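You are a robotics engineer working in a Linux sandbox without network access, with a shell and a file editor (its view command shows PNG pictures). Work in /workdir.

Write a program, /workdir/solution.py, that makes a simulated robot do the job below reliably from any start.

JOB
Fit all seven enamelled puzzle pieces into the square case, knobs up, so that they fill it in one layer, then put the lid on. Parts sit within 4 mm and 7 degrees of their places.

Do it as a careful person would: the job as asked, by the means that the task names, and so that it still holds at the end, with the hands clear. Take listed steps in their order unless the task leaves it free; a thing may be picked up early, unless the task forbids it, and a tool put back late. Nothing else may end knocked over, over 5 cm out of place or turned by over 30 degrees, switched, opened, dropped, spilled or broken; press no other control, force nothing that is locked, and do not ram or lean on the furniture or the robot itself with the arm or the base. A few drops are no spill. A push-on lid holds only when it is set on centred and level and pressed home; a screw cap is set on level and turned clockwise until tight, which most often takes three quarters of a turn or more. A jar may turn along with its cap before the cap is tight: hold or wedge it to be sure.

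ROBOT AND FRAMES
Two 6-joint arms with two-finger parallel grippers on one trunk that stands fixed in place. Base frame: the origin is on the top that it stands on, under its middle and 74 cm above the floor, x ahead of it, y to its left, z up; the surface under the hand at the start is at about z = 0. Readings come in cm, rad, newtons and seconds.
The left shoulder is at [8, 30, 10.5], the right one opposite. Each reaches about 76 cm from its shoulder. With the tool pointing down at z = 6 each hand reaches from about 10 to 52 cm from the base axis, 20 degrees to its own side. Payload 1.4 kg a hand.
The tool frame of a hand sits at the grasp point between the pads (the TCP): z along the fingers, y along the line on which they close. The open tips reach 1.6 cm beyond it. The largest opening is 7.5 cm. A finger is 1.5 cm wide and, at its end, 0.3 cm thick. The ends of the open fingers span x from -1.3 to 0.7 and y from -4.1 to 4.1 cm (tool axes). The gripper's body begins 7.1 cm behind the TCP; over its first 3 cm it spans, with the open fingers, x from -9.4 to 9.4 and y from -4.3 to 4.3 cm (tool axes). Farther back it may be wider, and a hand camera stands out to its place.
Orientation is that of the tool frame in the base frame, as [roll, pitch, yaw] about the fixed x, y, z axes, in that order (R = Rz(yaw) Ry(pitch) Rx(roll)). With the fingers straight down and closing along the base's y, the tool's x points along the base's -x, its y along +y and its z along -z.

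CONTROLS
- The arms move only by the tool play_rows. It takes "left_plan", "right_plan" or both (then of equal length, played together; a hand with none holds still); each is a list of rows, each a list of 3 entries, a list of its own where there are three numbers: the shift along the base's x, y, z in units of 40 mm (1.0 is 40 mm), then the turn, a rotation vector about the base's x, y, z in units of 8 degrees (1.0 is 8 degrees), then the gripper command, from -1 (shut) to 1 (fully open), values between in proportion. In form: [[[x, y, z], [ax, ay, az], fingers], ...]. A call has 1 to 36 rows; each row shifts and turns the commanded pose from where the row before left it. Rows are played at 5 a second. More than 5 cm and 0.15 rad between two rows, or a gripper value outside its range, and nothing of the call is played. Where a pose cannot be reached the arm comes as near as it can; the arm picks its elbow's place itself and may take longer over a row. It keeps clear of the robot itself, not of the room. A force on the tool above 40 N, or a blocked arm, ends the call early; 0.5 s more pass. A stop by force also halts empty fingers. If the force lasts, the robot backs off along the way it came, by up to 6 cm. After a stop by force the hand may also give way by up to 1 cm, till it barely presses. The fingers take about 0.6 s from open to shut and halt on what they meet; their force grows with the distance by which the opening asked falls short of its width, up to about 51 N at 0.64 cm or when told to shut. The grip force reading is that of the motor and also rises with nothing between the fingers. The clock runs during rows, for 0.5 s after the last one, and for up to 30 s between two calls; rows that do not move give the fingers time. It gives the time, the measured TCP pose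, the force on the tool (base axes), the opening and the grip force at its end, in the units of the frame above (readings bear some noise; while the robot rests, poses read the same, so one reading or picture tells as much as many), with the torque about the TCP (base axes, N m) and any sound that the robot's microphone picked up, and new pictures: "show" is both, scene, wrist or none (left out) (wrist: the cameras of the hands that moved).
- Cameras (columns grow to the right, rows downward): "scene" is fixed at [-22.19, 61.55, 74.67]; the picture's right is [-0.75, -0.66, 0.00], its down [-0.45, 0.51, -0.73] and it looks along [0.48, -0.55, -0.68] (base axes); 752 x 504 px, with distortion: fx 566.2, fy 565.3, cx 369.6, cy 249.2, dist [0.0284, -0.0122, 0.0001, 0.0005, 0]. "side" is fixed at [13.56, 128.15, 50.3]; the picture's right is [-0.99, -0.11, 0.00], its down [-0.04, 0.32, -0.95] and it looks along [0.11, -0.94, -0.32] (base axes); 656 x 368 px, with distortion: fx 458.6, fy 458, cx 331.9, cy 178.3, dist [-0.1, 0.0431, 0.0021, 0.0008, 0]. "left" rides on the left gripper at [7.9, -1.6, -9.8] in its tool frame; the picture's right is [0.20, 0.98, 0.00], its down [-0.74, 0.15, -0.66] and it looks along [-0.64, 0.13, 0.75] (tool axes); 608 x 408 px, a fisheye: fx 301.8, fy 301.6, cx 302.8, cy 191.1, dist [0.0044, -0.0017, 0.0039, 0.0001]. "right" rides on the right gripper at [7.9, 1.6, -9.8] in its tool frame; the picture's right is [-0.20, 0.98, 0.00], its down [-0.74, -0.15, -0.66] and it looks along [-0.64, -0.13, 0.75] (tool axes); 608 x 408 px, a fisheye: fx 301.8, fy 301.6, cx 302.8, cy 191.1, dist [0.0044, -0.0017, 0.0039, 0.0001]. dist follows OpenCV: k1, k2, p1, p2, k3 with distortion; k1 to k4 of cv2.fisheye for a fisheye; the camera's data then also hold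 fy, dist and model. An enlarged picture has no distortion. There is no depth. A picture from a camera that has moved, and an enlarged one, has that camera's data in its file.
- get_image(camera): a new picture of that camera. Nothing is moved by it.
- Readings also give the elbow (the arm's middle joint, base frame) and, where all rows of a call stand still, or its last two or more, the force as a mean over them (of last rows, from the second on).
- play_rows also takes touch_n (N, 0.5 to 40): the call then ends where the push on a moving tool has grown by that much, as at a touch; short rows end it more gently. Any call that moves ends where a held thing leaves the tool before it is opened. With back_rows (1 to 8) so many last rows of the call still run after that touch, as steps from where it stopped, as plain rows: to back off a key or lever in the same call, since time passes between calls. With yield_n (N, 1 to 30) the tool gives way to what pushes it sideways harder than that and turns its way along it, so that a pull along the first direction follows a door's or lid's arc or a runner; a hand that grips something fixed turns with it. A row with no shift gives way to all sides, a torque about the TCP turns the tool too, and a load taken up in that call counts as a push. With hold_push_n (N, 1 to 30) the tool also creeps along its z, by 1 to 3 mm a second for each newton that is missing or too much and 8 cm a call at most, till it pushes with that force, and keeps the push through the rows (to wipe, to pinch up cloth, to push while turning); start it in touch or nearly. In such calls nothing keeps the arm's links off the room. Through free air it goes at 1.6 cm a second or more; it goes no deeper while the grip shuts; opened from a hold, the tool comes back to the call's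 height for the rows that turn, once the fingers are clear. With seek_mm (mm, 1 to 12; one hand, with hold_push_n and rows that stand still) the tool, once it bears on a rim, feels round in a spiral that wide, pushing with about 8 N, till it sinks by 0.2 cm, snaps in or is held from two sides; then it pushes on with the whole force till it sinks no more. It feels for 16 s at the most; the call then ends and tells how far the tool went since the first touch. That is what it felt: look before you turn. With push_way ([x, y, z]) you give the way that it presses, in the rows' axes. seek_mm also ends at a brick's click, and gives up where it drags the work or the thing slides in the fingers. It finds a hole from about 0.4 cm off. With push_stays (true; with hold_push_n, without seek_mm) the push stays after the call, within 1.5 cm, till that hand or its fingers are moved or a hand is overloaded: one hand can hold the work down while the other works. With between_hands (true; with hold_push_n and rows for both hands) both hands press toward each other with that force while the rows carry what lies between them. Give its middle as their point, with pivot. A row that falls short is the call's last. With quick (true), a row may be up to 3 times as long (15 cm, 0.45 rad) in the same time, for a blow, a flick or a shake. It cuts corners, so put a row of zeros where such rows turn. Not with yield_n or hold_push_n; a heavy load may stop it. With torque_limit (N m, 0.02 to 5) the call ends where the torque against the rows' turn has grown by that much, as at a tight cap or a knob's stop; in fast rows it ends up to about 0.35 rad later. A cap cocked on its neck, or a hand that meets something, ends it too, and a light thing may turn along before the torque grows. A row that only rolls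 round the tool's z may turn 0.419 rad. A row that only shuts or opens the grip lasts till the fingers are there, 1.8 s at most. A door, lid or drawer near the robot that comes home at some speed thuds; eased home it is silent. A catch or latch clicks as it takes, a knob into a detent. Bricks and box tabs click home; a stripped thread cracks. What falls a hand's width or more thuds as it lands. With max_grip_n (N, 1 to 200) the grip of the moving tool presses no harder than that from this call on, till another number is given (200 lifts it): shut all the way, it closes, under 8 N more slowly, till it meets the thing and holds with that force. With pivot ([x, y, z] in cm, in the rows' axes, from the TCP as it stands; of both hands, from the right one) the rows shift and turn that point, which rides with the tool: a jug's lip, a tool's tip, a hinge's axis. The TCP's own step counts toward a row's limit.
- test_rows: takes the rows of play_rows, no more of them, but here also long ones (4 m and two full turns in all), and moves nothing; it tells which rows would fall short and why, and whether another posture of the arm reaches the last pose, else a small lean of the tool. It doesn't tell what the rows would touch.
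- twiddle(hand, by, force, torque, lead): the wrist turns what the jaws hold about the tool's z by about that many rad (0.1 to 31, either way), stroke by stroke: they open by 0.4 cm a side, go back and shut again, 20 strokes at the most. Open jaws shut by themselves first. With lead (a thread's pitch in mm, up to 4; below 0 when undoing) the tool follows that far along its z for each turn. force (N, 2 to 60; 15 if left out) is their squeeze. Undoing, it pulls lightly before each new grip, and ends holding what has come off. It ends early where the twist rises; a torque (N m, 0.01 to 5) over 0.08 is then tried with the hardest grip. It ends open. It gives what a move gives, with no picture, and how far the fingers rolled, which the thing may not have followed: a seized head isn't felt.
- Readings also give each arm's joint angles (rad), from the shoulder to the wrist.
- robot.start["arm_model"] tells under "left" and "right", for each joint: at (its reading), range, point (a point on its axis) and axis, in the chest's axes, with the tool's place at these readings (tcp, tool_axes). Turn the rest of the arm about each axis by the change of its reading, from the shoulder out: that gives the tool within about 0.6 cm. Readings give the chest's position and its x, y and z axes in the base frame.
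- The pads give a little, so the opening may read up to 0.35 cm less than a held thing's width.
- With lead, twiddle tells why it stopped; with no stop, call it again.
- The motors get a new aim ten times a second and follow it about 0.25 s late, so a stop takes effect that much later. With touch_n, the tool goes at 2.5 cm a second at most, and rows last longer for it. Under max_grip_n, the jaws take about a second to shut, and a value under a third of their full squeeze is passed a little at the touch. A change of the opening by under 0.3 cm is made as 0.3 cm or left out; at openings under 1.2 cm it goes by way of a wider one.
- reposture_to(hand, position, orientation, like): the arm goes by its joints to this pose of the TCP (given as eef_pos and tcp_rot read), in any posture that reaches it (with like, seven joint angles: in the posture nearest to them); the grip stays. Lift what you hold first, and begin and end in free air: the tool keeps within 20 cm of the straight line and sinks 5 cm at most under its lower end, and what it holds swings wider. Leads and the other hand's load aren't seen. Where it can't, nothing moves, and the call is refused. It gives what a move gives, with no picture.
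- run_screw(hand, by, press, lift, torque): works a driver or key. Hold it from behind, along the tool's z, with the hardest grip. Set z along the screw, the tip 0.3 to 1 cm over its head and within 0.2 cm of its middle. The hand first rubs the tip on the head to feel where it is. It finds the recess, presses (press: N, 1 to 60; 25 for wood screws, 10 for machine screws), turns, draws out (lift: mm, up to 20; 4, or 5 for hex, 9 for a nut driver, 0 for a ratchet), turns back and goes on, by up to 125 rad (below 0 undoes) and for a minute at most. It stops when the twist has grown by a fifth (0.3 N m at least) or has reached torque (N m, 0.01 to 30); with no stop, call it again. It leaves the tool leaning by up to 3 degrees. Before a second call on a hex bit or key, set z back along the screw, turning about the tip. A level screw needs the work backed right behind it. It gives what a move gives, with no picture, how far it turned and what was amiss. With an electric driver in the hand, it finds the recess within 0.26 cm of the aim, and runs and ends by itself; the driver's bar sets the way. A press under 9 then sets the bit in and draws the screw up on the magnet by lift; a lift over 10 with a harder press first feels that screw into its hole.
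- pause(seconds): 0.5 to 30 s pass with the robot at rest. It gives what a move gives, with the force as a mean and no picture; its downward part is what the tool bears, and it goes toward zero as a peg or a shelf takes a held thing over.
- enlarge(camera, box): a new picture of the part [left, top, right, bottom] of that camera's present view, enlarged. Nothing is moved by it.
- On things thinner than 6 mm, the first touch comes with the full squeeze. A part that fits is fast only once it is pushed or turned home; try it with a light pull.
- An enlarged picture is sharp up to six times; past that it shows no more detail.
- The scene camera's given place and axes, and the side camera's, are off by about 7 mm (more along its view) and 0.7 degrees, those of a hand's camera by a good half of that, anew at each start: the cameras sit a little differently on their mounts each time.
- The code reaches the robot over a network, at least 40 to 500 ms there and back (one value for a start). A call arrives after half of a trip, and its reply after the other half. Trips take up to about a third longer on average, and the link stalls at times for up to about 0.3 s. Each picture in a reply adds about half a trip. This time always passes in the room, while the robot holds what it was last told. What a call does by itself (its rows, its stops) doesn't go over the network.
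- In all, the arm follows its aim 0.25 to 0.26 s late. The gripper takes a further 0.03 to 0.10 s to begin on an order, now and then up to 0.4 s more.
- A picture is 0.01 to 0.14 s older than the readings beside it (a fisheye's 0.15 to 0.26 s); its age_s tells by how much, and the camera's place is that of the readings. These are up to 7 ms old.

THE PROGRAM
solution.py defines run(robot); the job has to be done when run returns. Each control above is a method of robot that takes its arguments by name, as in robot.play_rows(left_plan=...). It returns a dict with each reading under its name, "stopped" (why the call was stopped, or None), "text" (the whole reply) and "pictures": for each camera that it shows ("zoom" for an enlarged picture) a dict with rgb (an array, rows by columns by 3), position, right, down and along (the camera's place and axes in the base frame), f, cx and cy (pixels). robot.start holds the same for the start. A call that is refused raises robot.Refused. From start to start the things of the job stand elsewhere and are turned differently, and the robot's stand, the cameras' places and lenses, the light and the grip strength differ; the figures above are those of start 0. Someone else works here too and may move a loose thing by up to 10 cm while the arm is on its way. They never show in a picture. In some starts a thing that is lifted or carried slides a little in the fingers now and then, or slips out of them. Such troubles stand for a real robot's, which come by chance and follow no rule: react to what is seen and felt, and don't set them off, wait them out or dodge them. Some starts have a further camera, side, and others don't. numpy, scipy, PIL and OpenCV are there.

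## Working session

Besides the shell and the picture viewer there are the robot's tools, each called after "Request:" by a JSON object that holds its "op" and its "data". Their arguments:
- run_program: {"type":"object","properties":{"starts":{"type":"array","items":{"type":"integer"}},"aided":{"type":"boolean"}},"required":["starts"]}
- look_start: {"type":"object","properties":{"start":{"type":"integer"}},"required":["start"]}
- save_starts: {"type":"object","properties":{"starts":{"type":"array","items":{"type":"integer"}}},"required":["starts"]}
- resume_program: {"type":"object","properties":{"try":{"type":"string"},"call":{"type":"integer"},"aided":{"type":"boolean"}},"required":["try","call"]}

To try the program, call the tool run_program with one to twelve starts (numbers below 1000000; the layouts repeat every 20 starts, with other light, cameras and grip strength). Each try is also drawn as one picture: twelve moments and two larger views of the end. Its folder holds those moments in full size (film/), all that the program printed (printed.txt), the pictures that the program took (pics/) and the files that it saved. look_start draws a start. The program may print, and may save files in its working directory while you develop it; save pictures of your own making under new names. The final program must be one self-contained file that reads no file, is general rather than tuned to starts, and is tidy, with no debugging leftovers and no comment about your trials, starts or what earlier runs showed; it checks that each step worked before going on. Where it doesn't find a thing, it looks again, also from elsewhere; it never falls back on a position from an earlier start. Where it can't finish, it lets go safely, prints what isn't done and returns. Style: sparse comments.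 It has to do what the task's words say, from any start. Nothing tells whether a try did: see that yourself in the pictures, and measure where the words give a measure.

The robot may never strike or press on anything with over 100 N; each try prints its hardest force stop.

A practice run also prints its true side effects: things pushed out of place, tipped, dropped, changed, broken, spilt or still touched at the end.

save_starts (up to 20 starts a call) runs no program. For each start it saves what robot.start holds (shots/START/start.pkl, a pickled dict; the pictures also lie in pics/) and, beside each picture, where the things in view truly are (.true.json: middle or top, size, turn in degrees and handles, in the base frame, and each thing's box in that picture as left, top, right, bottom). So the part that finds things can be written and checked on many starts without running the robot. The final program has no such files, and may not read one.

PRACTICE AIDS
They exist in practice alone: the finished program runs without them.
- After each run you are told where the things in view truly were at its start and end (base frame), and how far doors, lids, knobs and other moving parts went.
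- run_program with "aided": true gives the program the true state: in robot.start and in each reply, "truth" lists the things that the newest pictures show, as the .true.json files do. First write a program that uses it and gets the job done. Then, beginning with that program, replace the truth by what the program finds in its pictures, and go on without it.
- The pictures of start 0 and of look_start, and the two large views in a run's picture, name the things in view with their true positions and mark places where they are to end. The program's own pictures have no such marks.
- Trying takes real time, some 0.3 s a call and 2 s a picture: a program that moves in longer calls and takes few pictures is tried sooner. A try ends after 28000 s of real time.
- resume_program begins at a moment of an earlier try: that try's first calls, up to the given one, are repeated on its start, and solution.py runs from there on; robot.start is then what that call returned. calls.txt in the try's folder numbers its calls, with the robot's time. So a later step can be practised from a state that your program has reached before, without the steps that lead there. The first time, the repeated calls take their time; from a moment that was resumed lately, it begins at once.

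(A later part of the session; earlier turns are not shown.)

View /tmp/a.jpg

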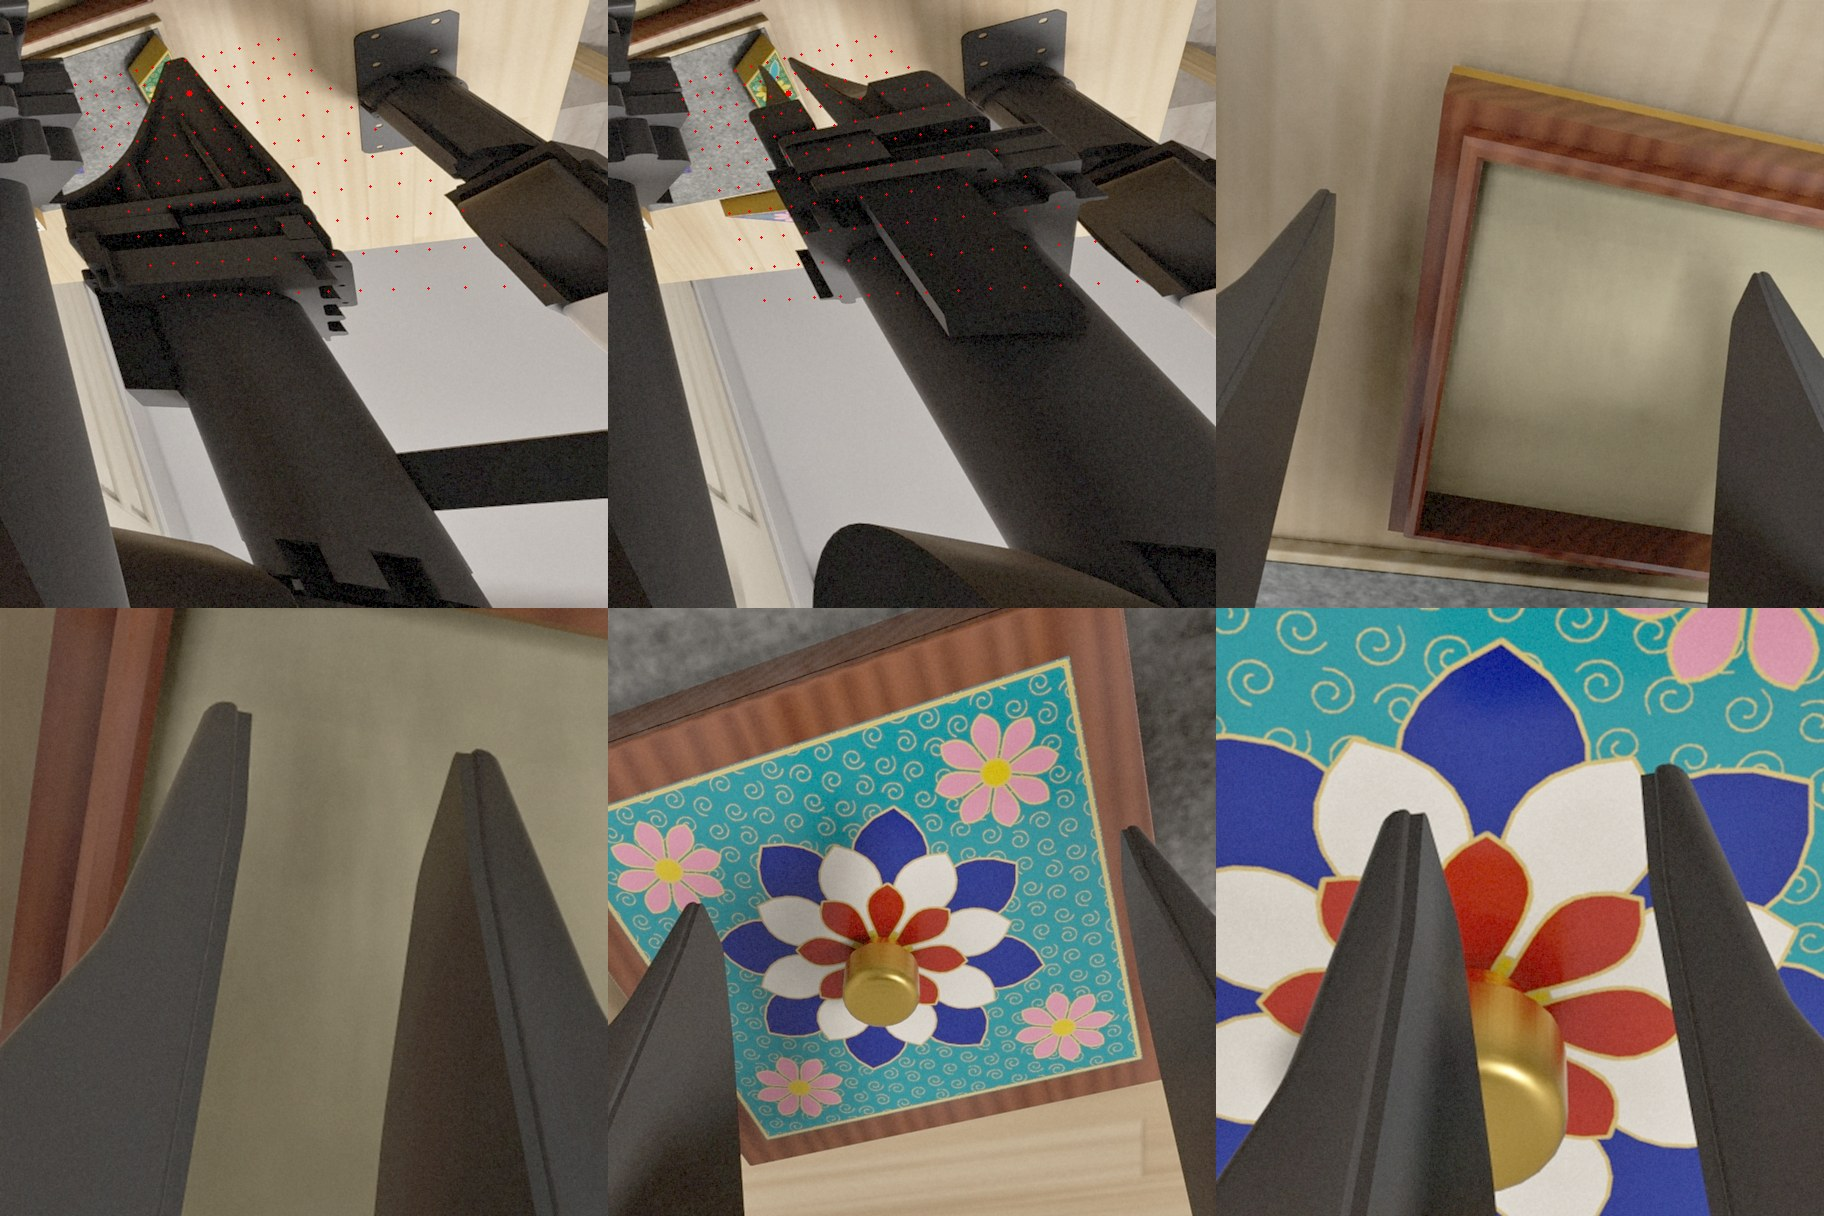

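```bash
cd /workdir; ls; ls dev; cat dev/env.sh; cat dev/base.py
```

```text
dev
pics
runs
shots
solution.py
start0
avg.py
base.py
boot.py
casefit.py
caseposes.pkl
edge.py
env.sh
exp1.py
exp2.py
exp3.py
fitpar.py
fitpar2.py
kin.py
kin2.py
kin3.py
obs.pkl
par.pkl
poses.pkl
scale.py
scenecam.pkl
tex_large.png
tex_lid.png
tex_medium.png
tex_slanted.png
tex_small.png
tex_square.png
vis0.py
export MALLOC_MMAP_THRESHOLD_=1000000000 MALLOC_TRIM_THRESHOLD_=2000000000 OPENBLAS_NUM_THREADS=1
cd /workdir/dev
import numpy as np, pickle, time, cv2
from scipy.spatial.transform import Rotation as Rot

def rot(v): return Rot.from_rotvec(v).as_matrix()
def rotvec(R): return Rot.from_matrix(R).as_rotvec()
def rz(a): return rot([0,0,a])
def pose(R,p):
    T=np.eye(4); T[:3,:3]=R; T[:3,3]=p; return T
inv=np.linalg.inv
DOWN=np.diag([-1.,1,-1])
BASE={'left':np.array([6.,30,10.5]),'right':np.array([6.,-30,10.5])}
LO=np.array([-2.58,-1.53,0.035,-1.536,-1.53,-2.059]); HI=np.array([2.58,2.05,3.05,1.536,1.53,2.059])
def ik(side,T):
    R,p=T[:3,:3],T[:3,3]
    w=p-4.4*R[:,0]-16.63*R[:,2]-BASE[side]
    q1=np.arctan2(w[1],w[0])
    A=rz(-q1)@R
    z=A[:,2]
    q5=np.arcsin(np.clip(z[1],-1,1))
    s=np.arctan2(z[0],z[2])%(2*np.pi)
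    r=np.hypot(w[0],w[1])-2.0-7.4*np.sin(s); h=w[2]-7.4*np.cos(s)
    c=(r*r+h*h-26.4**2-25.224**2)/(2*26.4*25.224)
    if abs(c)>1: return None
    e=np.arccos(c)
    q2=np.arctan2(r,h)-np.arctan2(25.224*np.sin(e),26.4+25.224*np.cos(e))
    q3=e+0.2402
    q4=s-q2-q3
    B=(rot([0,s,0])@rot([-q5,0,0])).T@A
    q6=np.arctan2(B[1,0],B[0,0])
    return np.array([q1,q2,q3,q4,q5,q6])
def fk(side,q):
    T=pose(rz(q[0]),BASE[side])@pose(rot([0,q[1],0]),[2,0,0])@pose(rot([0,q[2],0]),[0,0,26.4])@pose(rot([0,q[3],0]),[-6,0,24.5])
    T=T@pose(rot([-q[4],0,0]),[0,0,7.4])@pose(rz(q[5]),[0,0,0])@pose(np.eye(3),[4.4,0,16.63])
    return T
def ok(q,m=0.03): return q is not None and np.all(q>LO+m) and np.all(q<HI-m)
def tcp(r,side): return pose(Rot.from_euler('xyz',r[side+'_tcp_rot']).as_matrix(),r[side+'_eef_pos'])
def campose(p): return pose(np.array([p['right'],p['down'],p['along']]).T,p['position'])
def project(p,X,T=None):
    T=campose(p) if T is None else T
    c=(np.asarray(X,float)-T[:3,3])@T[:3,:3]
    x=c[...,:2]/c[...,2:]; r=np.linalg.norm(x,axis=-1,keepdims=True)+1e-12
    d=p.get('dist')
    if p.get('model')=='fisheye':
        t=np.arctan2(np.linalg.norm(c[...,:2],axis=-1,keepdims=True),c[...,2:])
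        x=c[...,:2]/(np.linalg.norm(c[...,:2],axis=-1,keepdims=True)+1e-12)*t*(1+d[0]*t**2+d[1]*t**4+d[2]*t**6+d[3]*t**8)
    elif d is not None:
        x=x*(1+d[0]*r**2+d[1]*r**4)
    return x*[p['f'],p.get('fy',p['f'])]+[p['cx'],p['cy']]
class Bot:
    def __init__(s,robot):
        s.r=robot; s.last=robot.start; s.g={'left':1,'right':1}; s.log=[]
        s.cam0={k:robot.start['pictures'][k] for k in ('left','right')}
        s.mount={k:inv(tcp(s.last,k))@campose(s.cam0[k]) for k in s.cam0}
    def T(s,side): return tcp(s.last,side)
    def play(s,side,rows,**kw):
        for i in range(0,len(rows),36):
            s.last=s.r.play_rows(**{side+'_plan':rows[i:i+36]},**kw)
            if s.last['stopped'] or 'reach' in s.last['text']: print('STOP',s.last['stopped'],[l for l in s.last['text'].split('\n') if 'reach' in l])
        return s.last
    def move(s,side,T,step=2.5,hold=1,joint=True,**kw):
        A=s.T(side); qa,qb=ik(side,A),ik(side,T)
        n=int(np.ceil(max(np.linalg.norm(T[:3,3]-A[:3,3])/step,np.linalg.norm(rotvec(T[:3,:3]@A[:3,:3].T))/0.12,np.abs(qa-qb).max()/0.12,1)))
        if joint:
            Q=[fk(side,qa+(qb-qa)*i/20) for i in range(21)]
            n=max(n,int(np.ceil(20*max(max(np.linalg.norm(a[:3,3]-b[:3,3])/step,np.linalg.norm(rotvec(a[:3,:3]@b[:3,:3].T))/0.13) for a,b in zip(Q,Q[1:])))))
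        rows=[];P=A
        for i in range(1,n+1):
            Q=fk(side,qa+(qb-qa)*i/n) if joint else pose(rot(rotvec(T[:3,:3]@A[:3,:3].T)*i/n)@A[:3,:3],A[:3,3]+(T[:3,3]-A[:3,3])*i/n)
            rows.append([((Q[:3,3]-P[:3,3])/4).tolist(),(np.degrees(rotvec(Q[:3,:3]@P[:3,:3].T))/8).tolist(),s.g[side]]);P=Q
        rows+=[[[0,0,0],[0,0,0],s.g[side]]]*hold
        return s.play(side,rows,**kw)
    def grip(s,side,g,**kw):
        s.g[side]=g; return s.play(side,[[[0,0,0],[0,0,0],g]]*2,**kw)
    def zoom(s,side,X,tag=None):
        uv=project(s.cam0[side],X,s.T(side)@s.mount[side])
        b=np.r_[np.maximum(uv.min(0),0),np.minimum(uv.max(0),[608,408])]
        if b[2]-b[0]<8 or b[3]-b[1]<8: return None
        r=s.r.enlarge(camera=side,box=[int(v) for v in b])
        p=r['pictures']['zoom']
        s.log.append(dict(side=side,tag=tag,pic=p,read={k:v for k,v in s.last.items() if k not in('pictures','text')},truth=r.get('truth')))
        return p
    def shot(s,side,tag=None):
        r=s.r.get_image(camera=side); p=r['pictures'][side]
        s.log.append(dict(side=side,tag=tag,pic=p,read={k:v for k,v in s.last.items() if k not in('pictures','text')},truth=r.get('truth')))
        return p
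def tool(side,p,roll=0,lean=0,lat=0):
    d=np.asarray(p[:2])-BASE[side][:2]; az=np.arctan2(d[1],d[0])
    return pose(rz(az)@rot([lat,0,0])@rot([0,-lean,0])@rz(roll)@DOWN,p)
```

```bash
cd /workdir; cat dev/vis0.py; cat dev/casefit.py
```

```text
from base import *
u=3.6
RAW={'large':[(-2,-0),(2,0),(0,2)],'medium':[(-2**.5,0),(2**.5,0),(0,2**.5)],'small':[(-1,0),(1,0),(0,1)],
 'square':[(-1,0),(0,-1),(1,0),(0,1)],'slanted':[(-.5,-.5),(1.5,-.5),(.5,.5),(-1.5,.5)]}
NAME={'large triangle':'large','medium triangle':'medium','small triangle':'small','square block':'square','slanted block':'slanted','enamelled lid':'lid','square case':'case'}
def inset(P,d):
    P=np.asarray(P,float); e=np.roll(P,-1,0)-P; e/=np.linalg.norm(e,axis=1,keepdims=True)
    n=np.c_[-e[:,1],e[:,0]]; m=np.roll(n,1,0)
    return P+d*(n+m)/(1+(n*m).sum(1,keepdims=True))
def nominal(k):
    P=np.array(RAW[k],float)*u
    return P-[0,P[2,1]*(2**.5-1)] if len(P)==3 else P
def rectify(p,T,half,res,interp=cv2.INTER_CUBIC):
    xs=np.arange(-half[0],half[0],1/res); ys=np.arange(half[1],-half[1],-1/res)
    X,Y=np.meshgrid(xs,ys); P=np.dstack([X,Y,0*X])@T[:3,:3].T+T[:3,3]
    uv=project(p,P).astype(np.float32)
    return cv2.remap(p['rgb'],uv[...,0],uv[...,1],interp)
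GOLD=(205,180,95); BRASS=(150,115,45)
def blade(c,ang,r0,r1,w,k=1.,e=.8,n=14):
    t=np.linspace(0,1,n+1); y=w*np.abs(np.sin(np.pi*t**k))**e; x=r0+(r1-r0)*t
    P=np.r_[np.c_[x,-y],np.c_[x,y][-2:0:-1]]
    return P@rz(ang)[:2,:2].T+c
COL={'large':((25,30,140),(25,115,65),(220,140,170)),'medium':((175,35,25),(25,115,65),(225,225,220)),'small':((215,185,30),(25,115,65),(165,30,25)),
 'square':((225,225,220),(25,115,65),(25,30,140)),'slanted':((25,115,65),(40,150,170),(215,185,30))}
def rough(k):
    if k=='lid':
        sq=np.array([(-1,-1),(1,-1),(1,1),(-1,1.)])
        S=[(sq*6.9,(40,150,170),0)]
        for R,w,a0,c in((4.7,1.05,22.5,(25,30,140)),(3.9,.9,0,(225,225,220)),(2.45,.55,22.5,(165,30,25))):
            S+=[(blade([0,0],np.radians(a0+45*i),0,R,w,2.),c,1) for i in range(8)]
        for c in sq*4.75: S+=[(blade(c,np.radians(45*i),0,1.6,.35,2.),(220,140,170),1) for i in range(8)]
        return sq*8.35,(110,45,30),S,0.9
    O=inset(nominal(k),.06); r={'large':2.92,'medium':2.05,'small':1.43,'square':2.49,'slanted':1.74}[k]
    g,l,p=COL[k]
    S=[(inset(O,.12),g,0)]
    for v in O: S.append((blade([0,0],np.arctan2(v[1],v[0]),0.1*np.hypot(*v),.74*np.hypot(*v),.24*r,1.2),l,2))
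    S+=[(blade([0,0],np.radians(45*i),0,r*.88,r*.2,2.),p,1) for i in range(8)]
    return O,BRASS,S,0.62
class Model:
    def __init__(s,O,base,S,knob,lw=0.04,kh=1.8,res=100,ds=.12):
        s.O,s.knob,s.kh,s.res=O,knob,kh,res
        s.half=np.abs(O).max(0)+1.5
        W,H=(2*s.half*res).astype(int); ss=2
        im=np.zeros((H*ss,W*ss,3),np.uint8); im[:]=base; top=np.full(im.shape[:2],-1,np.int16)
        def px(P): return np.round((((P+s.half)*res+.5)*ss-.5)*16).astype(np.int32)
        for j,(P,c,cl) in enumerate(S):
            cv2.fillPoly(im,[px(P)],c,8,4); cv2.fillPoly(top,[px(P)],j,8,4)
            if cl: cv2.polylines(im,[px(P)],True,GOLD,max(1,int(round(lw*res*ss))-1),8,4)
        s.im=cv2.resize(im,(W,H),interpolation=cv2.INTER_AREA).astype(np.float32)
        Ps,Ns,Cs,Js=[],[],[],[]
        for j,(P,c,cl) in enumerate(S):
            for a,b in zip(P,np.roll(P,-1,0)):
                L=np.linalg.norm(b-a); n=max(1,int(round(L/ds))); t=(b-a)/L
                for f in (np.arange(n)+.5)/n:
                    q=a+(b-a)*f; i=px(q)//16
                    if top[i[1]-8:i[1]+9,i[0]-8:i[0]+9].max()>j or np.hypot(*q)<knob+.1: continue
                    Ps.append(q);Ns.append([t[1],-t[0]]);Cs.append(cl);Js.append(j)
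        s.P=np.c_[Ps,np.zeros(len(Ps))]; s.N=np.c_[Ns,np.zeros(len(Ps))]; s.C=np.array(Cs); s.J=np.array(Js); s.Tn=np.cross([0,0,1],s.N)
        s.cache={}
    def grid(s,h,m):
        a=np.arange(-m,m+1)*h; b=np.array([-1,0,1])*max(h,.03)
        return s.P[:,None,None]+s.N[:,None,None]*a[None,:,None,None]+s.Tn[:,None,None]*b[None,None,:,None]
    def profile(s,h,m):
        if (h,m) not in s.cache:
            uv=(s.grid(h,m)[...,:2]+s.half)*s.res
            t=sample(cv2.GaussianBlur(s.im,(0,0),h*s.res*.9),uv).mean(2); t-=t.mean(1,keepdims=True)
            s.cache[h,m]=t/(np.sqrt((t*t).sum((1,2),keepdims=True))+1e-6)
        return s.cache[h,m]
def sample(im,uv):
    f=uv.reshape(uv.shape[0],-1,2).astype(np.float32)
    return cv2.remap(im,f,None,cv2.INTER_LINEAR,borderMode=cv2.BORDER_REPLICATE).reshape(uv.shape[:-1]+(-1,))
def xf(T,P): return P@T[:3,:3].T+T[:3,3]
def measure(p,M,T,h,k=4,m=5):
    cam=xf(inv(T),p['position']); ppc=p['f']/np.linalg.norm(cam)
    sg=round(np.sqrt(max((h*ppc*.8)**2-.5,.01)),1)
    key=('b',sg)
    if key not in p: p[key]=cv2.GaussianBlur(p['rgb'].astype(np.float32),(0,0),sg)
    uv=project(p,xf(T,M.grid(h,m+k)))
    I=sample(p[key],uv).mean(2)
    W=np.lib.stride_tricks.sliding_window_view(I,2*m+1,axis=1)
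    W=W-W.mean(-1,keepdims=True); nr=np.sqrt((W*W).sum((2,3)))
    ncc=np.einsum('nscl,nlc->ns',W,M.profile(h,m))/(nr+8)
    j=np.clip(ncc.argmax(1),1,2*k-1); i=np.arange(len(j)); a,b,c=ncc[i,j-1],ncc[i,j],ncc[i,j+1]
    d=(j-k+np.clip(.5*(a-c)/np.minimum(a-2*b+c,-1e-6),-1,1))*h
    H,Wd=p['rgb'].shape[:2]; c0=uv[:,m+k,1]
    vis=(c0[:,0]>3)&(c0[:,1]>3)&(c0[:,0]<Wd-4)&(c0[:,1]<H-4)
    v=cam-M.P; v=v[:,:2]/v[:,2:]*M.kh; f=np.clip(-(M.P[:,:2]*v).sum(1)/(v*v).sum(1),0,1)
    vis&=np.linalg.norm(M.P[:,:2]+v*f[:,None],axis=1)>M.knob+.05+h
    w=np.clip((b-.55)/.3,0,1)*vis*(b>=np.maximum(a,c))
    return d,w,vis,b
def fit(p,M,T,hs=(.16,.08,.08,.04,.04,.02,.02),sig=(2,2,1.,.15,.15,.3)):
    T0=T; C=p['position']
    for h in hs:
        d,w,vis,b=measure(p,M,T,h)
        ray=xf(T,M.P+M.N*d[:,None])-C; n=np.cross(ray,M.Tn@T[:3,:3].T); n/=np.linalg.norm(n,axis=1,keepdims=True)
        for it in range(4):
            r=((xf(T,M.P)-C)*n).sum(1); no=n@T[:3,:3]; J=np.c_[no,np.cross(M.P,no)]
            ww=w/(1+(r/(h*(2 if it<2 else 1)))**2)**2/(2*h)**2
            D=inv(T0)@T; e=np.r_[D[:3,3],rotvec(D[:3,:3])]; Pi=1/np.array(sig)**2
            x=-np.linalg.solve(J.T@(J*ww[:,None])+np.diag(Pi),J.T@(ww*r)+Pi*e)
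            T=T@pose(rot(x[3:]),x[:3])
    good=w*(np.abs(r)<1.5*h)
    return T,good.sum()/max(vis.sum(),1),(d,good,r)
def coarse(p,M,T,span=2.5,res=8):
    half=M.half+span; I=cv2.resize(rectify(p,T,half,res*3,cv2.INTER_LINEAR)[::-1],None,fx=1/3,fy=1/3,interpolation=cv2.INTER_AREA).astype(np.float32)
    t=cv2.resize(M.im,None,fx=res/M.res,fy=res/M.res,interpolation=cv2.INTER_AREA); mk=np.zeros(t.shape[:2],np.uint8)
    cv2.fillPoly(mk,[np.round((M.O+M.half)*res).astype(np.int32)],1); cv2.circle(mk,tuple(np.round(M.half*res).astype(int)),int(M.knob*res*1.3),0,-1)
    R=np.nan_to_num(cv2.matchTemplate(I,t,cv2.TM_CCOEFF_NORMED,mask=mk),posinf=0,neginf=0); y,x=np.unravel_index(R.argmax(),R.shape)
    return T@pose(np.eye(3),[x/res-span,y/res-span,0])
def truth_pose(l):
    t=min([t for t in l['truth'] if t['name']==l['tag'][0]],key=lambda t:np.linalg.norm(np.array(t['centre'])-l['tag'][1]))
    k=NAME[t['name']]; T=pose(rz(np.radians(t['yaw'])),t['centre'])
    if k=='case': return k,T@pose(np.eye(3),[0,0,-1.4])
    if k=='lid': return k,T@pose(np.eye(3),[0,0,.3])
    O=inset(nominal(k),.06); c=(O.min(0)+O.max(0))/2
    return k,T@pose(np.eye(3),[-c[0],-c[1],-.1])
def hidden(M,p,T,X,Y):
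    cam=xf(inv(T),p['position']); vx=(cam[0]-X)/cam[2]*M.kh; vy=(cam[1]-Y)/cam[2]*M.kh
    f=np.clip(-(X*vx+Y*vy)/(vx*vx+vy*vy),0,1); return np.hypot(X+f*vx,Y+f*vy)<M.knob+.03
from avg import *
from scipy.optimize import least_squares
def edges(G,cam,n=24):
    ro,zb,zs,rl,zt,ri,zf=G
    sec=np.array([(ro,zb),(ro,zs),(rl,zt),(ri,zt),(ri,zf)]); out=[]
    for k in range(4):
        nx=np.array([np.cos(k*np.pi/2),np.sin(k*np.pi/2),0]); t=np.array([-nx[1],nx[0],0])
        ang=np.arctan2(sec[:,0]-cam@nx,cam[2]-sec[:,1])
        for j,sg in((ang[:3].argmax(),1),(3+ang[3:].argmin(),-1)):
            r,z=sec[j]
            for s in np.linspace(-r+.4,r-.4,n):
                P=nx*r+t*s+[0,0,z]
                if j==4 and np.abs((P+(cam-P)*(zt-z)/(cam[2]-z))[:2]).max()>ri-.0 and np.abs((P+(cam-P)*(zt-z)/(cam[2]-z))@t)>ri-.3: continue
                N=np.cross(t,cam-P); N*=sg/np.linalg.norm(N); out.append((P,N,t,j,k,s))
    return [np.array(a) for a in zip(*out)]
def cmeasure(p,G,T,h,k=4,m=3):
    cam=xf(inv(T),p['position']); P,N,Tn,J,K,S=edges(G,cam)
    sg=round(np.sqrt(max((h*p['f']/np.linalg.norm(cam)*.7)**2-.5,.01)),1)
    if ('b',sg) not in p: p['b',sg]=cv2.GaussianBlur(p['rgb'].astype(np.float32),(0,0),sg)
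    a=np.arange(-m-k,m+k+1)*h
    uv=project(p,xf(T,P[:,None,None]+N[:,None,None]*a[None,:,None,None]+Tn[:,None,None]*np.linspace(-.25,.25,5)[None,None,:,None]))
    I=sample(p['b',sg],uv).mean(2); W=np.lib.stride_tricks.sliding_window_view(I,2*m+1,axis=1)
    A,B=W[...,:m-1].mean(-1),W[...,m+2:].mean(-1)
    red=lambda c:(c[...,0]+4)/(c[...,1]+4)
    gate=np.clip((red(A)-1.45)/.3,0,1)*np.clip((red(A)/red(B)-1.1)/.15,0,1)*np.clip((B[...,1]-A[...,1])/15,0,1)
    g=(W[...,m+1]-W[...,m-1]).sum(-1)
    j=np.clip((g*gate).argmax(1),1,2*k-1); i=np.arange(len(j)); a,b,c=g[i,j-1],g[i,j],g[i,j+1]
    d=(j-k+np.clip(.5*(a-c)/np.minimum(a-2*b+c,-1e-6),-1,1))*h
    c0=uv[:,m+k,2]; H,Wd=p['rgb'].shape[:2]
    w=gate[i,j]*(b>=np.maximum(a,c))*(c0[:,0]>3)*(c0[:,1]>3)*(c0[:,0]<Wd-4)*(c0[:,1]<H-4)
    ray=xf(T,P+N*d[:,None])-p['position']; n=np.cross(ray,Tn@T[:3,:3].T); n/=np.linalg.norm(n,axis=1,keepdims=True)
    return P,n,w,J,K,S
def cfit(p,G,T,hs=(.4,.3,.2,.1,.1,.05,.05,.03)):
    C=p['position']; T0=T
    for h in hs:
        P,n,w,J_,K,S=cmeasure(p,G,T,h)
        for it in range(4):
            r=((xf(T,P)-C)*n).sum(1); no=n@T[:3,:3]; J=np.c_[no,np.cross(P,no)]
            ww=w/(1+(r/(h*2))**2)**2/(2*h)**2
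            D=inv(T0)@T; e=np.r_[D[:3,3],rotvec(D[:3,:3])]; Pi=1/np.array([2,2,1,.08,.08,.1])**2
            x=-np.linalg.solve(J.T@(J*ww[:,None])+np.diag(Pi),J.T@(ww*r)+Pi*e); T=T@pose(rot(x[3:]),x[:3])
    return T,(P,n,w,J_,K,S,r)
if __name__=='__main__':
    V=[l for l in load() if l['k']=='case' and 'dist' not in l['pic']]
    G=np.array([8.35,.95,2.22,7.7,2.8,7.33,.91])
    for l in V: l['T']=l['T0']
    for it in range(4):
        D=[]
        for l in V:
            p=dict(l['pic']); l['T'],m=cfit(p,G,l['T'],*([] if it==0 else [(.1,.05,.03)]))
            l['q']=(m[2]*(np.abs(m[6])<.06)).sum()
            if l['q']>70: D.append((l,m))
        def res(x):
            ro,zb,zs,rl,zt,ri,zf=x; sec=np.array([(ro,zb),(ro,zs),(rl,zt),(ri,zt),(ri,zf)]); out=[[(ro-8.35)*100,(zt-2.8)*100]]
            for l,(P,n,w,J,K,S,r) in D:
                nx=np.c_[np.cos(K*np.pi/2),np.sin(K*np.pi/2),0*K]; Q=nx*sec[J,:1]+np.c_[-nx[:,1]*S,nx[:,0]*S,sec[J,1]]
                T=l['T']; rr=((xf(T,Q)-l['pic']['position'])*n).sum(1); no=n@T[:3,:3]; ww=np.sqrt(w)/(1+(r/(.1 if it<2 else .04))**2)
                A=np.c_[no,np.cross(P,no)]*ww[:,None]; b=rr*ww; out.append(b-A@np.linalg.lstsq(A,b,rcond=None)[0])
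            return np.concatenate(out)
        G=least_squares(res,G).x; print(len(D),G.round(3),[round(float(np.median(np.abs(np.concatenate([m[6][(m[3]==j)&(m[2]>.5)] for l,m in D])))),4) for j in range(5)],np.bincount(np.concatenate([m[3][m[2]>.5] for l,m in D])))
    print([int(l['q']) for l in V])
    pickle.dump({(l['run'],l['i']):(l['T'],l['q']) for l in V},open('caseposes.pkl','wb'))
```

```bash
cd /workdir; cat dev/kin3.py; cat dev/avg.py; cat dev/exp2.py; cat dev/exp3.py; cat shots/0/pics/000_scene.true.json 2>/dev/null | head -80; ls shots/0 shots/0/pics
```

```text
from kin2 import *
def grav(side,q):
    def U(q):
        T=fk(side,q); w=T[:3,3]-4.4*T[:3,0]-12*T[:3,2]
        e=10.5+26.4*np.cos(q[1]); j4=e+25.2*np.cos(q[1]+q[2]-.24)
        return 1.0*w[2]+0.6*j4+1.2*e
    return np.array([(U(q+d)-U(q-d))/2e-4 for d in np.eye(6)*1e-4])/50
ALL={}
for run in ('006_start23','006_start14'):
    L=pickle.load(open(f'../runs/{run}/log.pkl','rb')); prev={}
    for i,l in enumerate(L):
        if 'dist' in l['pic']: continue
        q=ik(l['side'],tcp(l['read'],l['side'])); ALL[run,i]=np.tanh((q-prev.get(l['side'],q))/.02); prev[l['side']]=q
for run in ('006_start23','006_start14'):
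  for side in BASE:
    O=[o for o in OBS if o['run']==run and o['side']==side]
    for o in O: o['m']=inv(o['tcp'])@o['C']
    m=O[0]['m']
    for o in O: o['q']=ik(side,o['C']@inv(m)); o['g']=grav(side,o['q']); o['s']=ALL[run,o['i']]
    qm=np.mean([o['q'] for o in O],0); gm=np.mean([o['g'] for o in O],0)
    def res(x,mode):
        out=[]
        for o in O:
            dq=np.radians(x[:6]+x[20:26]*(o['g']-gm)*('g' in mode)+x[26:32]*o['s']*('b' in mode)+x[32:38]*(o['q']-qm)*('s' in mode))
            C=fk(side,o['q']+dq)@se3(x[6:12])@m
            a=x[12:16] if o['k']=='case' else x[16:20]
            D=inv(o['T0']@se3([a[0],a[1],a[3],0,0,a[2]]))@C@o['X']; out.append(vec(D)*[1,1,1,.3,.3,.3])
        return np.r_[np.ravel(out),x[:12]*.003,x[12:20]*[2,2,.2,2,2,2,.2,.3],x[20:]*.003]
    print(run,side)
    for mode in ('','b','g','bg','bgs'):
        R=least_squares(res,np.zeros(38),args=(mode,),loss='cauchy',f_scale=.1); r=R.fun[:len(O)*6].reshape(-1,6)/[1,1,1,.3,.3,.3]
        print('  %-4s'%mode,'mad',1.48*np.median(np.abs(r),0),*([R.x[:6],'g',R.x[20:26],'b',R.x[26:32],'s',R.x[32:]] if mode=='bgs' else []))
from vis0 import *
import warnings; warnings.simplefilter('ignore')
def load():
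    V=[]
    for run in ('006_start23','006_start14'):
        for i,l in enumerate(pickle.load(open(f'../runs/{run}/log.pkl','rb'))):
            if l['tag'][0] in NAME: l['run']=run; l['i']=i; l['k'],l['T0']=truth_pose(l); V.append(l)
    return V
def average(V,M,k,res):
    S=[];half=M.half-1.1
    X,Y=np.meshgrid(np.arange(-half[0],half[0],1/res),np.arange(half[1],-half[1],-1/res))
    for l in V:
        if l['k']==k and 'dist' not in l['pic'] and l['q']>.4:
            im=rectify(l['pic'],l['T'],half,res).astype(np.float32); im[hidden(M,l['pic'],l['T'],X,Y)|(im.max(2)<35)]=np.nan; S.append(im)
    S=S[:12]
    return np.nan_to_num(np.nanmedian(S,0)).astype(np.uint8)
if __name__=='__main__':
    V=[l for l in load() if l['k']!='case' and 'dist' not in l['pic']]
    Ms={k:Model(*rough(k)) for k in list(RAW)+['lid']}
    for l in V:
        M=Ms[l['k']]; l['T'],l['q'],_=fit(l['pic'],M,coarse(l['pic'],M,l['T0']),hs=(.16,.08,.08,.04,.04))
        for key in [key for key in l['pic'] if isinstance(key,tuple)]: del l['pic'][key]
    for k in Ms:
        print(k,np.round([l['q'] for l in V if l['k']==k],2))
        cv2.imwrite(f'tex_{k}.png',average(V,Ms[k],k,60 if k=='lid' else 100)[...,::-1])
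    pickle.dump({(l['run'],l['i']):l['T'] for l in V},open('poses.pkl','wb'))

def run(robot):
    b=Bot(robot)
    try: work(robot,b)
    finally: pickle.dump(b.log,open('log.pkl','wb'))
def work(robot,b):
    def both(Ts):
        qa={k:ik(k,b.T(k)) for k in Ts}; qb={k:ik(k,Ts[k]) for k in Ts}
        n=int(max(np.abs(qa[k]-qb[k]).sum() for k in Ts)/0.11)+2
        n=min(n,34); plans={}
        for k in Ts:
            Q=[fk(k,qa[k]+(qb[k]-qa[k])*i/n) for i in range(n+1)]
            plans[k+'_plan']=[[((B[:3,3]-A[:3,3])/4).tolist(),(np.degrees(rotvec(B[:3,:3]@A[:3,:3].T))/8).tolist(),-.6] for A,B in zip(Q,Q[1:])]+[[[0,0,0],[0,0,0],-.6]]*2
        b.last=robot.play_rows(**plans,show='wrist')
        if b.last['stopped'] or 'reach' in b.last['text']: print('STOP',b.last['stopped'],[l for l in b.last['text'].split('\n') if 'reach' in l])
        for k in Ts: b.log.append(dict(side=k,tag=('scan',),pic=b.last['pictures'][k],read={a:v for a,v in b.last.items() if a not in('pictures','text')},truth=b.last['truth']))
    for x,y,roll in ((38,30,0),(38,30,70),(26,30,0),(24,30,100),(24,30,0),(24,30,-100),(26,16,-10),(36,16,-20),(26,30,0)):
        both({k:tool(k,[x,y*s,14],np.radians(roll*s),.1) for k,s in(('left',1),('right',-1))})
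    r=robot.get_image(camera='scene'); P=r['pictures']['scene']
    b.log.append(dict(side='scene',tag=('scene',),pic=P,truth=r['truth']))
    for t in r['truth']:
        if 'board' in t['name'] or 'petal' in t['name']: continue
        c=t['centre']; rad=t['size'][0]*.7+2
        uv=project(P,[[c[0]+rad*np.cos(a),c[1]+rad*np.sin(a),2.6] for a in np.arange(0,6.3,.4)])
        box=np.r_[np.maximum(uv.min(0),0),np.minimum(uv.max(0),[752,504])]
        if box[2]-box[0]<20 or box[3]-box[1]<20: continue
        z=robot.enlarge(camera='scene',box=[int(v) for v in box])
        b.log.append(dict(side='scene',tag=(t['name'],c),pic=z['pictures']['zoom'],truth=r['truth']))

def run(robot):
    b=Bot(robot); rng=np.random.default_rng(0)
    b.g={'left':-.6,'right':-.6}
    def look_at(side,eye,target,up):
        z=np.subtract(target,eye); z=z/np.linalg.norm(z); x=np.cross(z,up); x/=np.linalg.norm(x)
        return pose(np.c_[x,np.cross(z,x),z],eye)@inv(b.mount[side])
    b.move('right',pose(rz(np.pi/2)@DOWN@rot([0,.35,0]),[32,-14,13]),step=4)
    for yaw in (0,-np.pi/2):
        b.move('left',pose(rz(yaw)@DOWN,[26,6,9]),step=4,hold=3)
        c=b.T('left')[:3,3]
        b.zoom('right',[c+[dx,0,dz] for dx in(-6,6) for dz in(-3,9)],tag=('hand',b.T('left')))
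    b.move('right',pose(DOWN,[35,-30,12]),step=4)
    for side in BASE:
        for g in (1,-.6):
            b.grip(side,g); b.shot(side,tag=('fingers',g))
            T=b.T(side); b.zoom(side,[T[:3,3]+T[:3,1]*s*(5 if g>0 else 2)+T[:3,2]*z for s in(-1,1) for z in(0,2)],tag=('tips',g))
    S=[]
    for gain,hold in ((1,0),(.6,0),(1,2),(.6,2)):
      for k in range(4):
        T=tool('left',[rng.uniform(28,40),rng.uniform(0,10),9],rng.uniform(-1.5,1.5),.15)
        if not ok(ik('left',T)): continue
        b.move('left',T,step=3); E=[]
        for it in range(10):
            A=b.T('left'); d=T[:3,3]-A[:3,3]; w=rotvec(T[:3,:3]@A[:3,:3].T)
            E.append(np.r_[d,np.degrees(w)])
            b.play('left',[[(d*gain/4).tolist(),(np.degrees(w)*gain/8).tolist(),-.6]]+[[[0,0,0],[0,0,0],-.6]]*hold)
        E=np.array(E); S.append((gain,hold,E))
        print(gain,hold,np.round(np.linalg.norm(E[:,:2],axis=1)*10,1),np.round(E[1:].std(0),2))
    pickle.dump(b.log,open('log.pkl','wb'))
{"time_s": 0.0, "things": [{"name": "square case", "centre": [38.4, -1.8, 1.4], "size": [16.7, 16.7, 2.8], "yaw": 90.0, "tilt": 0, "foot_top_z": [0.0, 2.8], "box": [327, 185, 412, 266]}, {"name": "large triangle", "centre": [36.7, 24.6, 2.6], "size": [14.1, 7.1, 3.4], "yaw": 36.0, "tilt": 0, "foot_top_z": [0.9, 4.3], "box": [225, 276, 295, 314]}, {"name": "large triangle", "centre": [24.4, 39.8, 2.5], "size": [14.1, 7.1, 3.4], "yaw": 153.0, "tilt": 8, "foot_top_z": [0.0, 5.0], "box": [203, 360, 260, 446]}, {"name": "medium triangle", "centre": [51.9, 20.9, 2.1], "size": [9.9, 4.9, 3.4], "yaw": -106.0, "tilt": 15, "foot_top_z": [-0.9, 5.1], "box": [202, 238, 253, 270]}, {"name": "square block", "centre": [47.1, 40.2, 2.3], "size": [7.0, 7.0, 3.4], "yaw": 138.0, "tilt": 15, "foot_top_z": [-0.7, 5.2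], "box": [127, 298, 172, 338]}, {"name": "slanted block", "centre": [24.2, 17.3, 2.6], "size": [10.5, 3.5, 3.4], "yaw": -88.0, "tilt": 0, "foot_top_z": [0.9, 4.3], "box": [349, 293, 367, 310]}, {"name": "small triangle", "centre": [25.7, -41.3, 2.6], "size": [6.9, 3.5, 3.4], "yaw": -140.0, "tilt": 0, "foot_top_z": [0.9, 4.3], "box": [496, 152, 528, 169]}, {"name": "small triangle", "centre": [32.0, -23.9, 2.6], "size": [6.9, 3.5, 3.4], "yaw": -58.0, "tilt": 0, "foot_top_z": [0.9, 4.3], "box": [437, 173, 454, 198]}, {"name": "enamelled lid", "centre": [47.3, -27.3, 3.5], "size": [16.7, 16.7, 5.1], "yaw": -19.0, "tilt": 0, "foot_top_z": [0.9, 6.0], "box": [352, 120, 450, 184]}, {"name": "puzzle board", "centre": [35.5, 25.0, 0.5], "size": [27.6, 27.6, 0.9], "yaw": -90.0, "tilt": 0, "foot_top_z": [0.0, 0.9], "box": [158, 243, 374, 404]}, {"name": "lid board", "centre": [34.4, -27.4, 0.5], "size": [27.6, 27.6, 0.9], "yaw": -89.0, "tilt": 0, "foot_top_z": [0.0, 0.9], "box": [358, 131, 529, 236]}]}shots/0:
pics
start.pkl

shots/0/pics:
000_left.json
000_left.png
000_left.true.json
000_right.json
000_right.png
000_right.true.json
000_scene.json
000_scene.png
000_scene.true.json
000_side.json
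000_side.png
000_side.true.json
```

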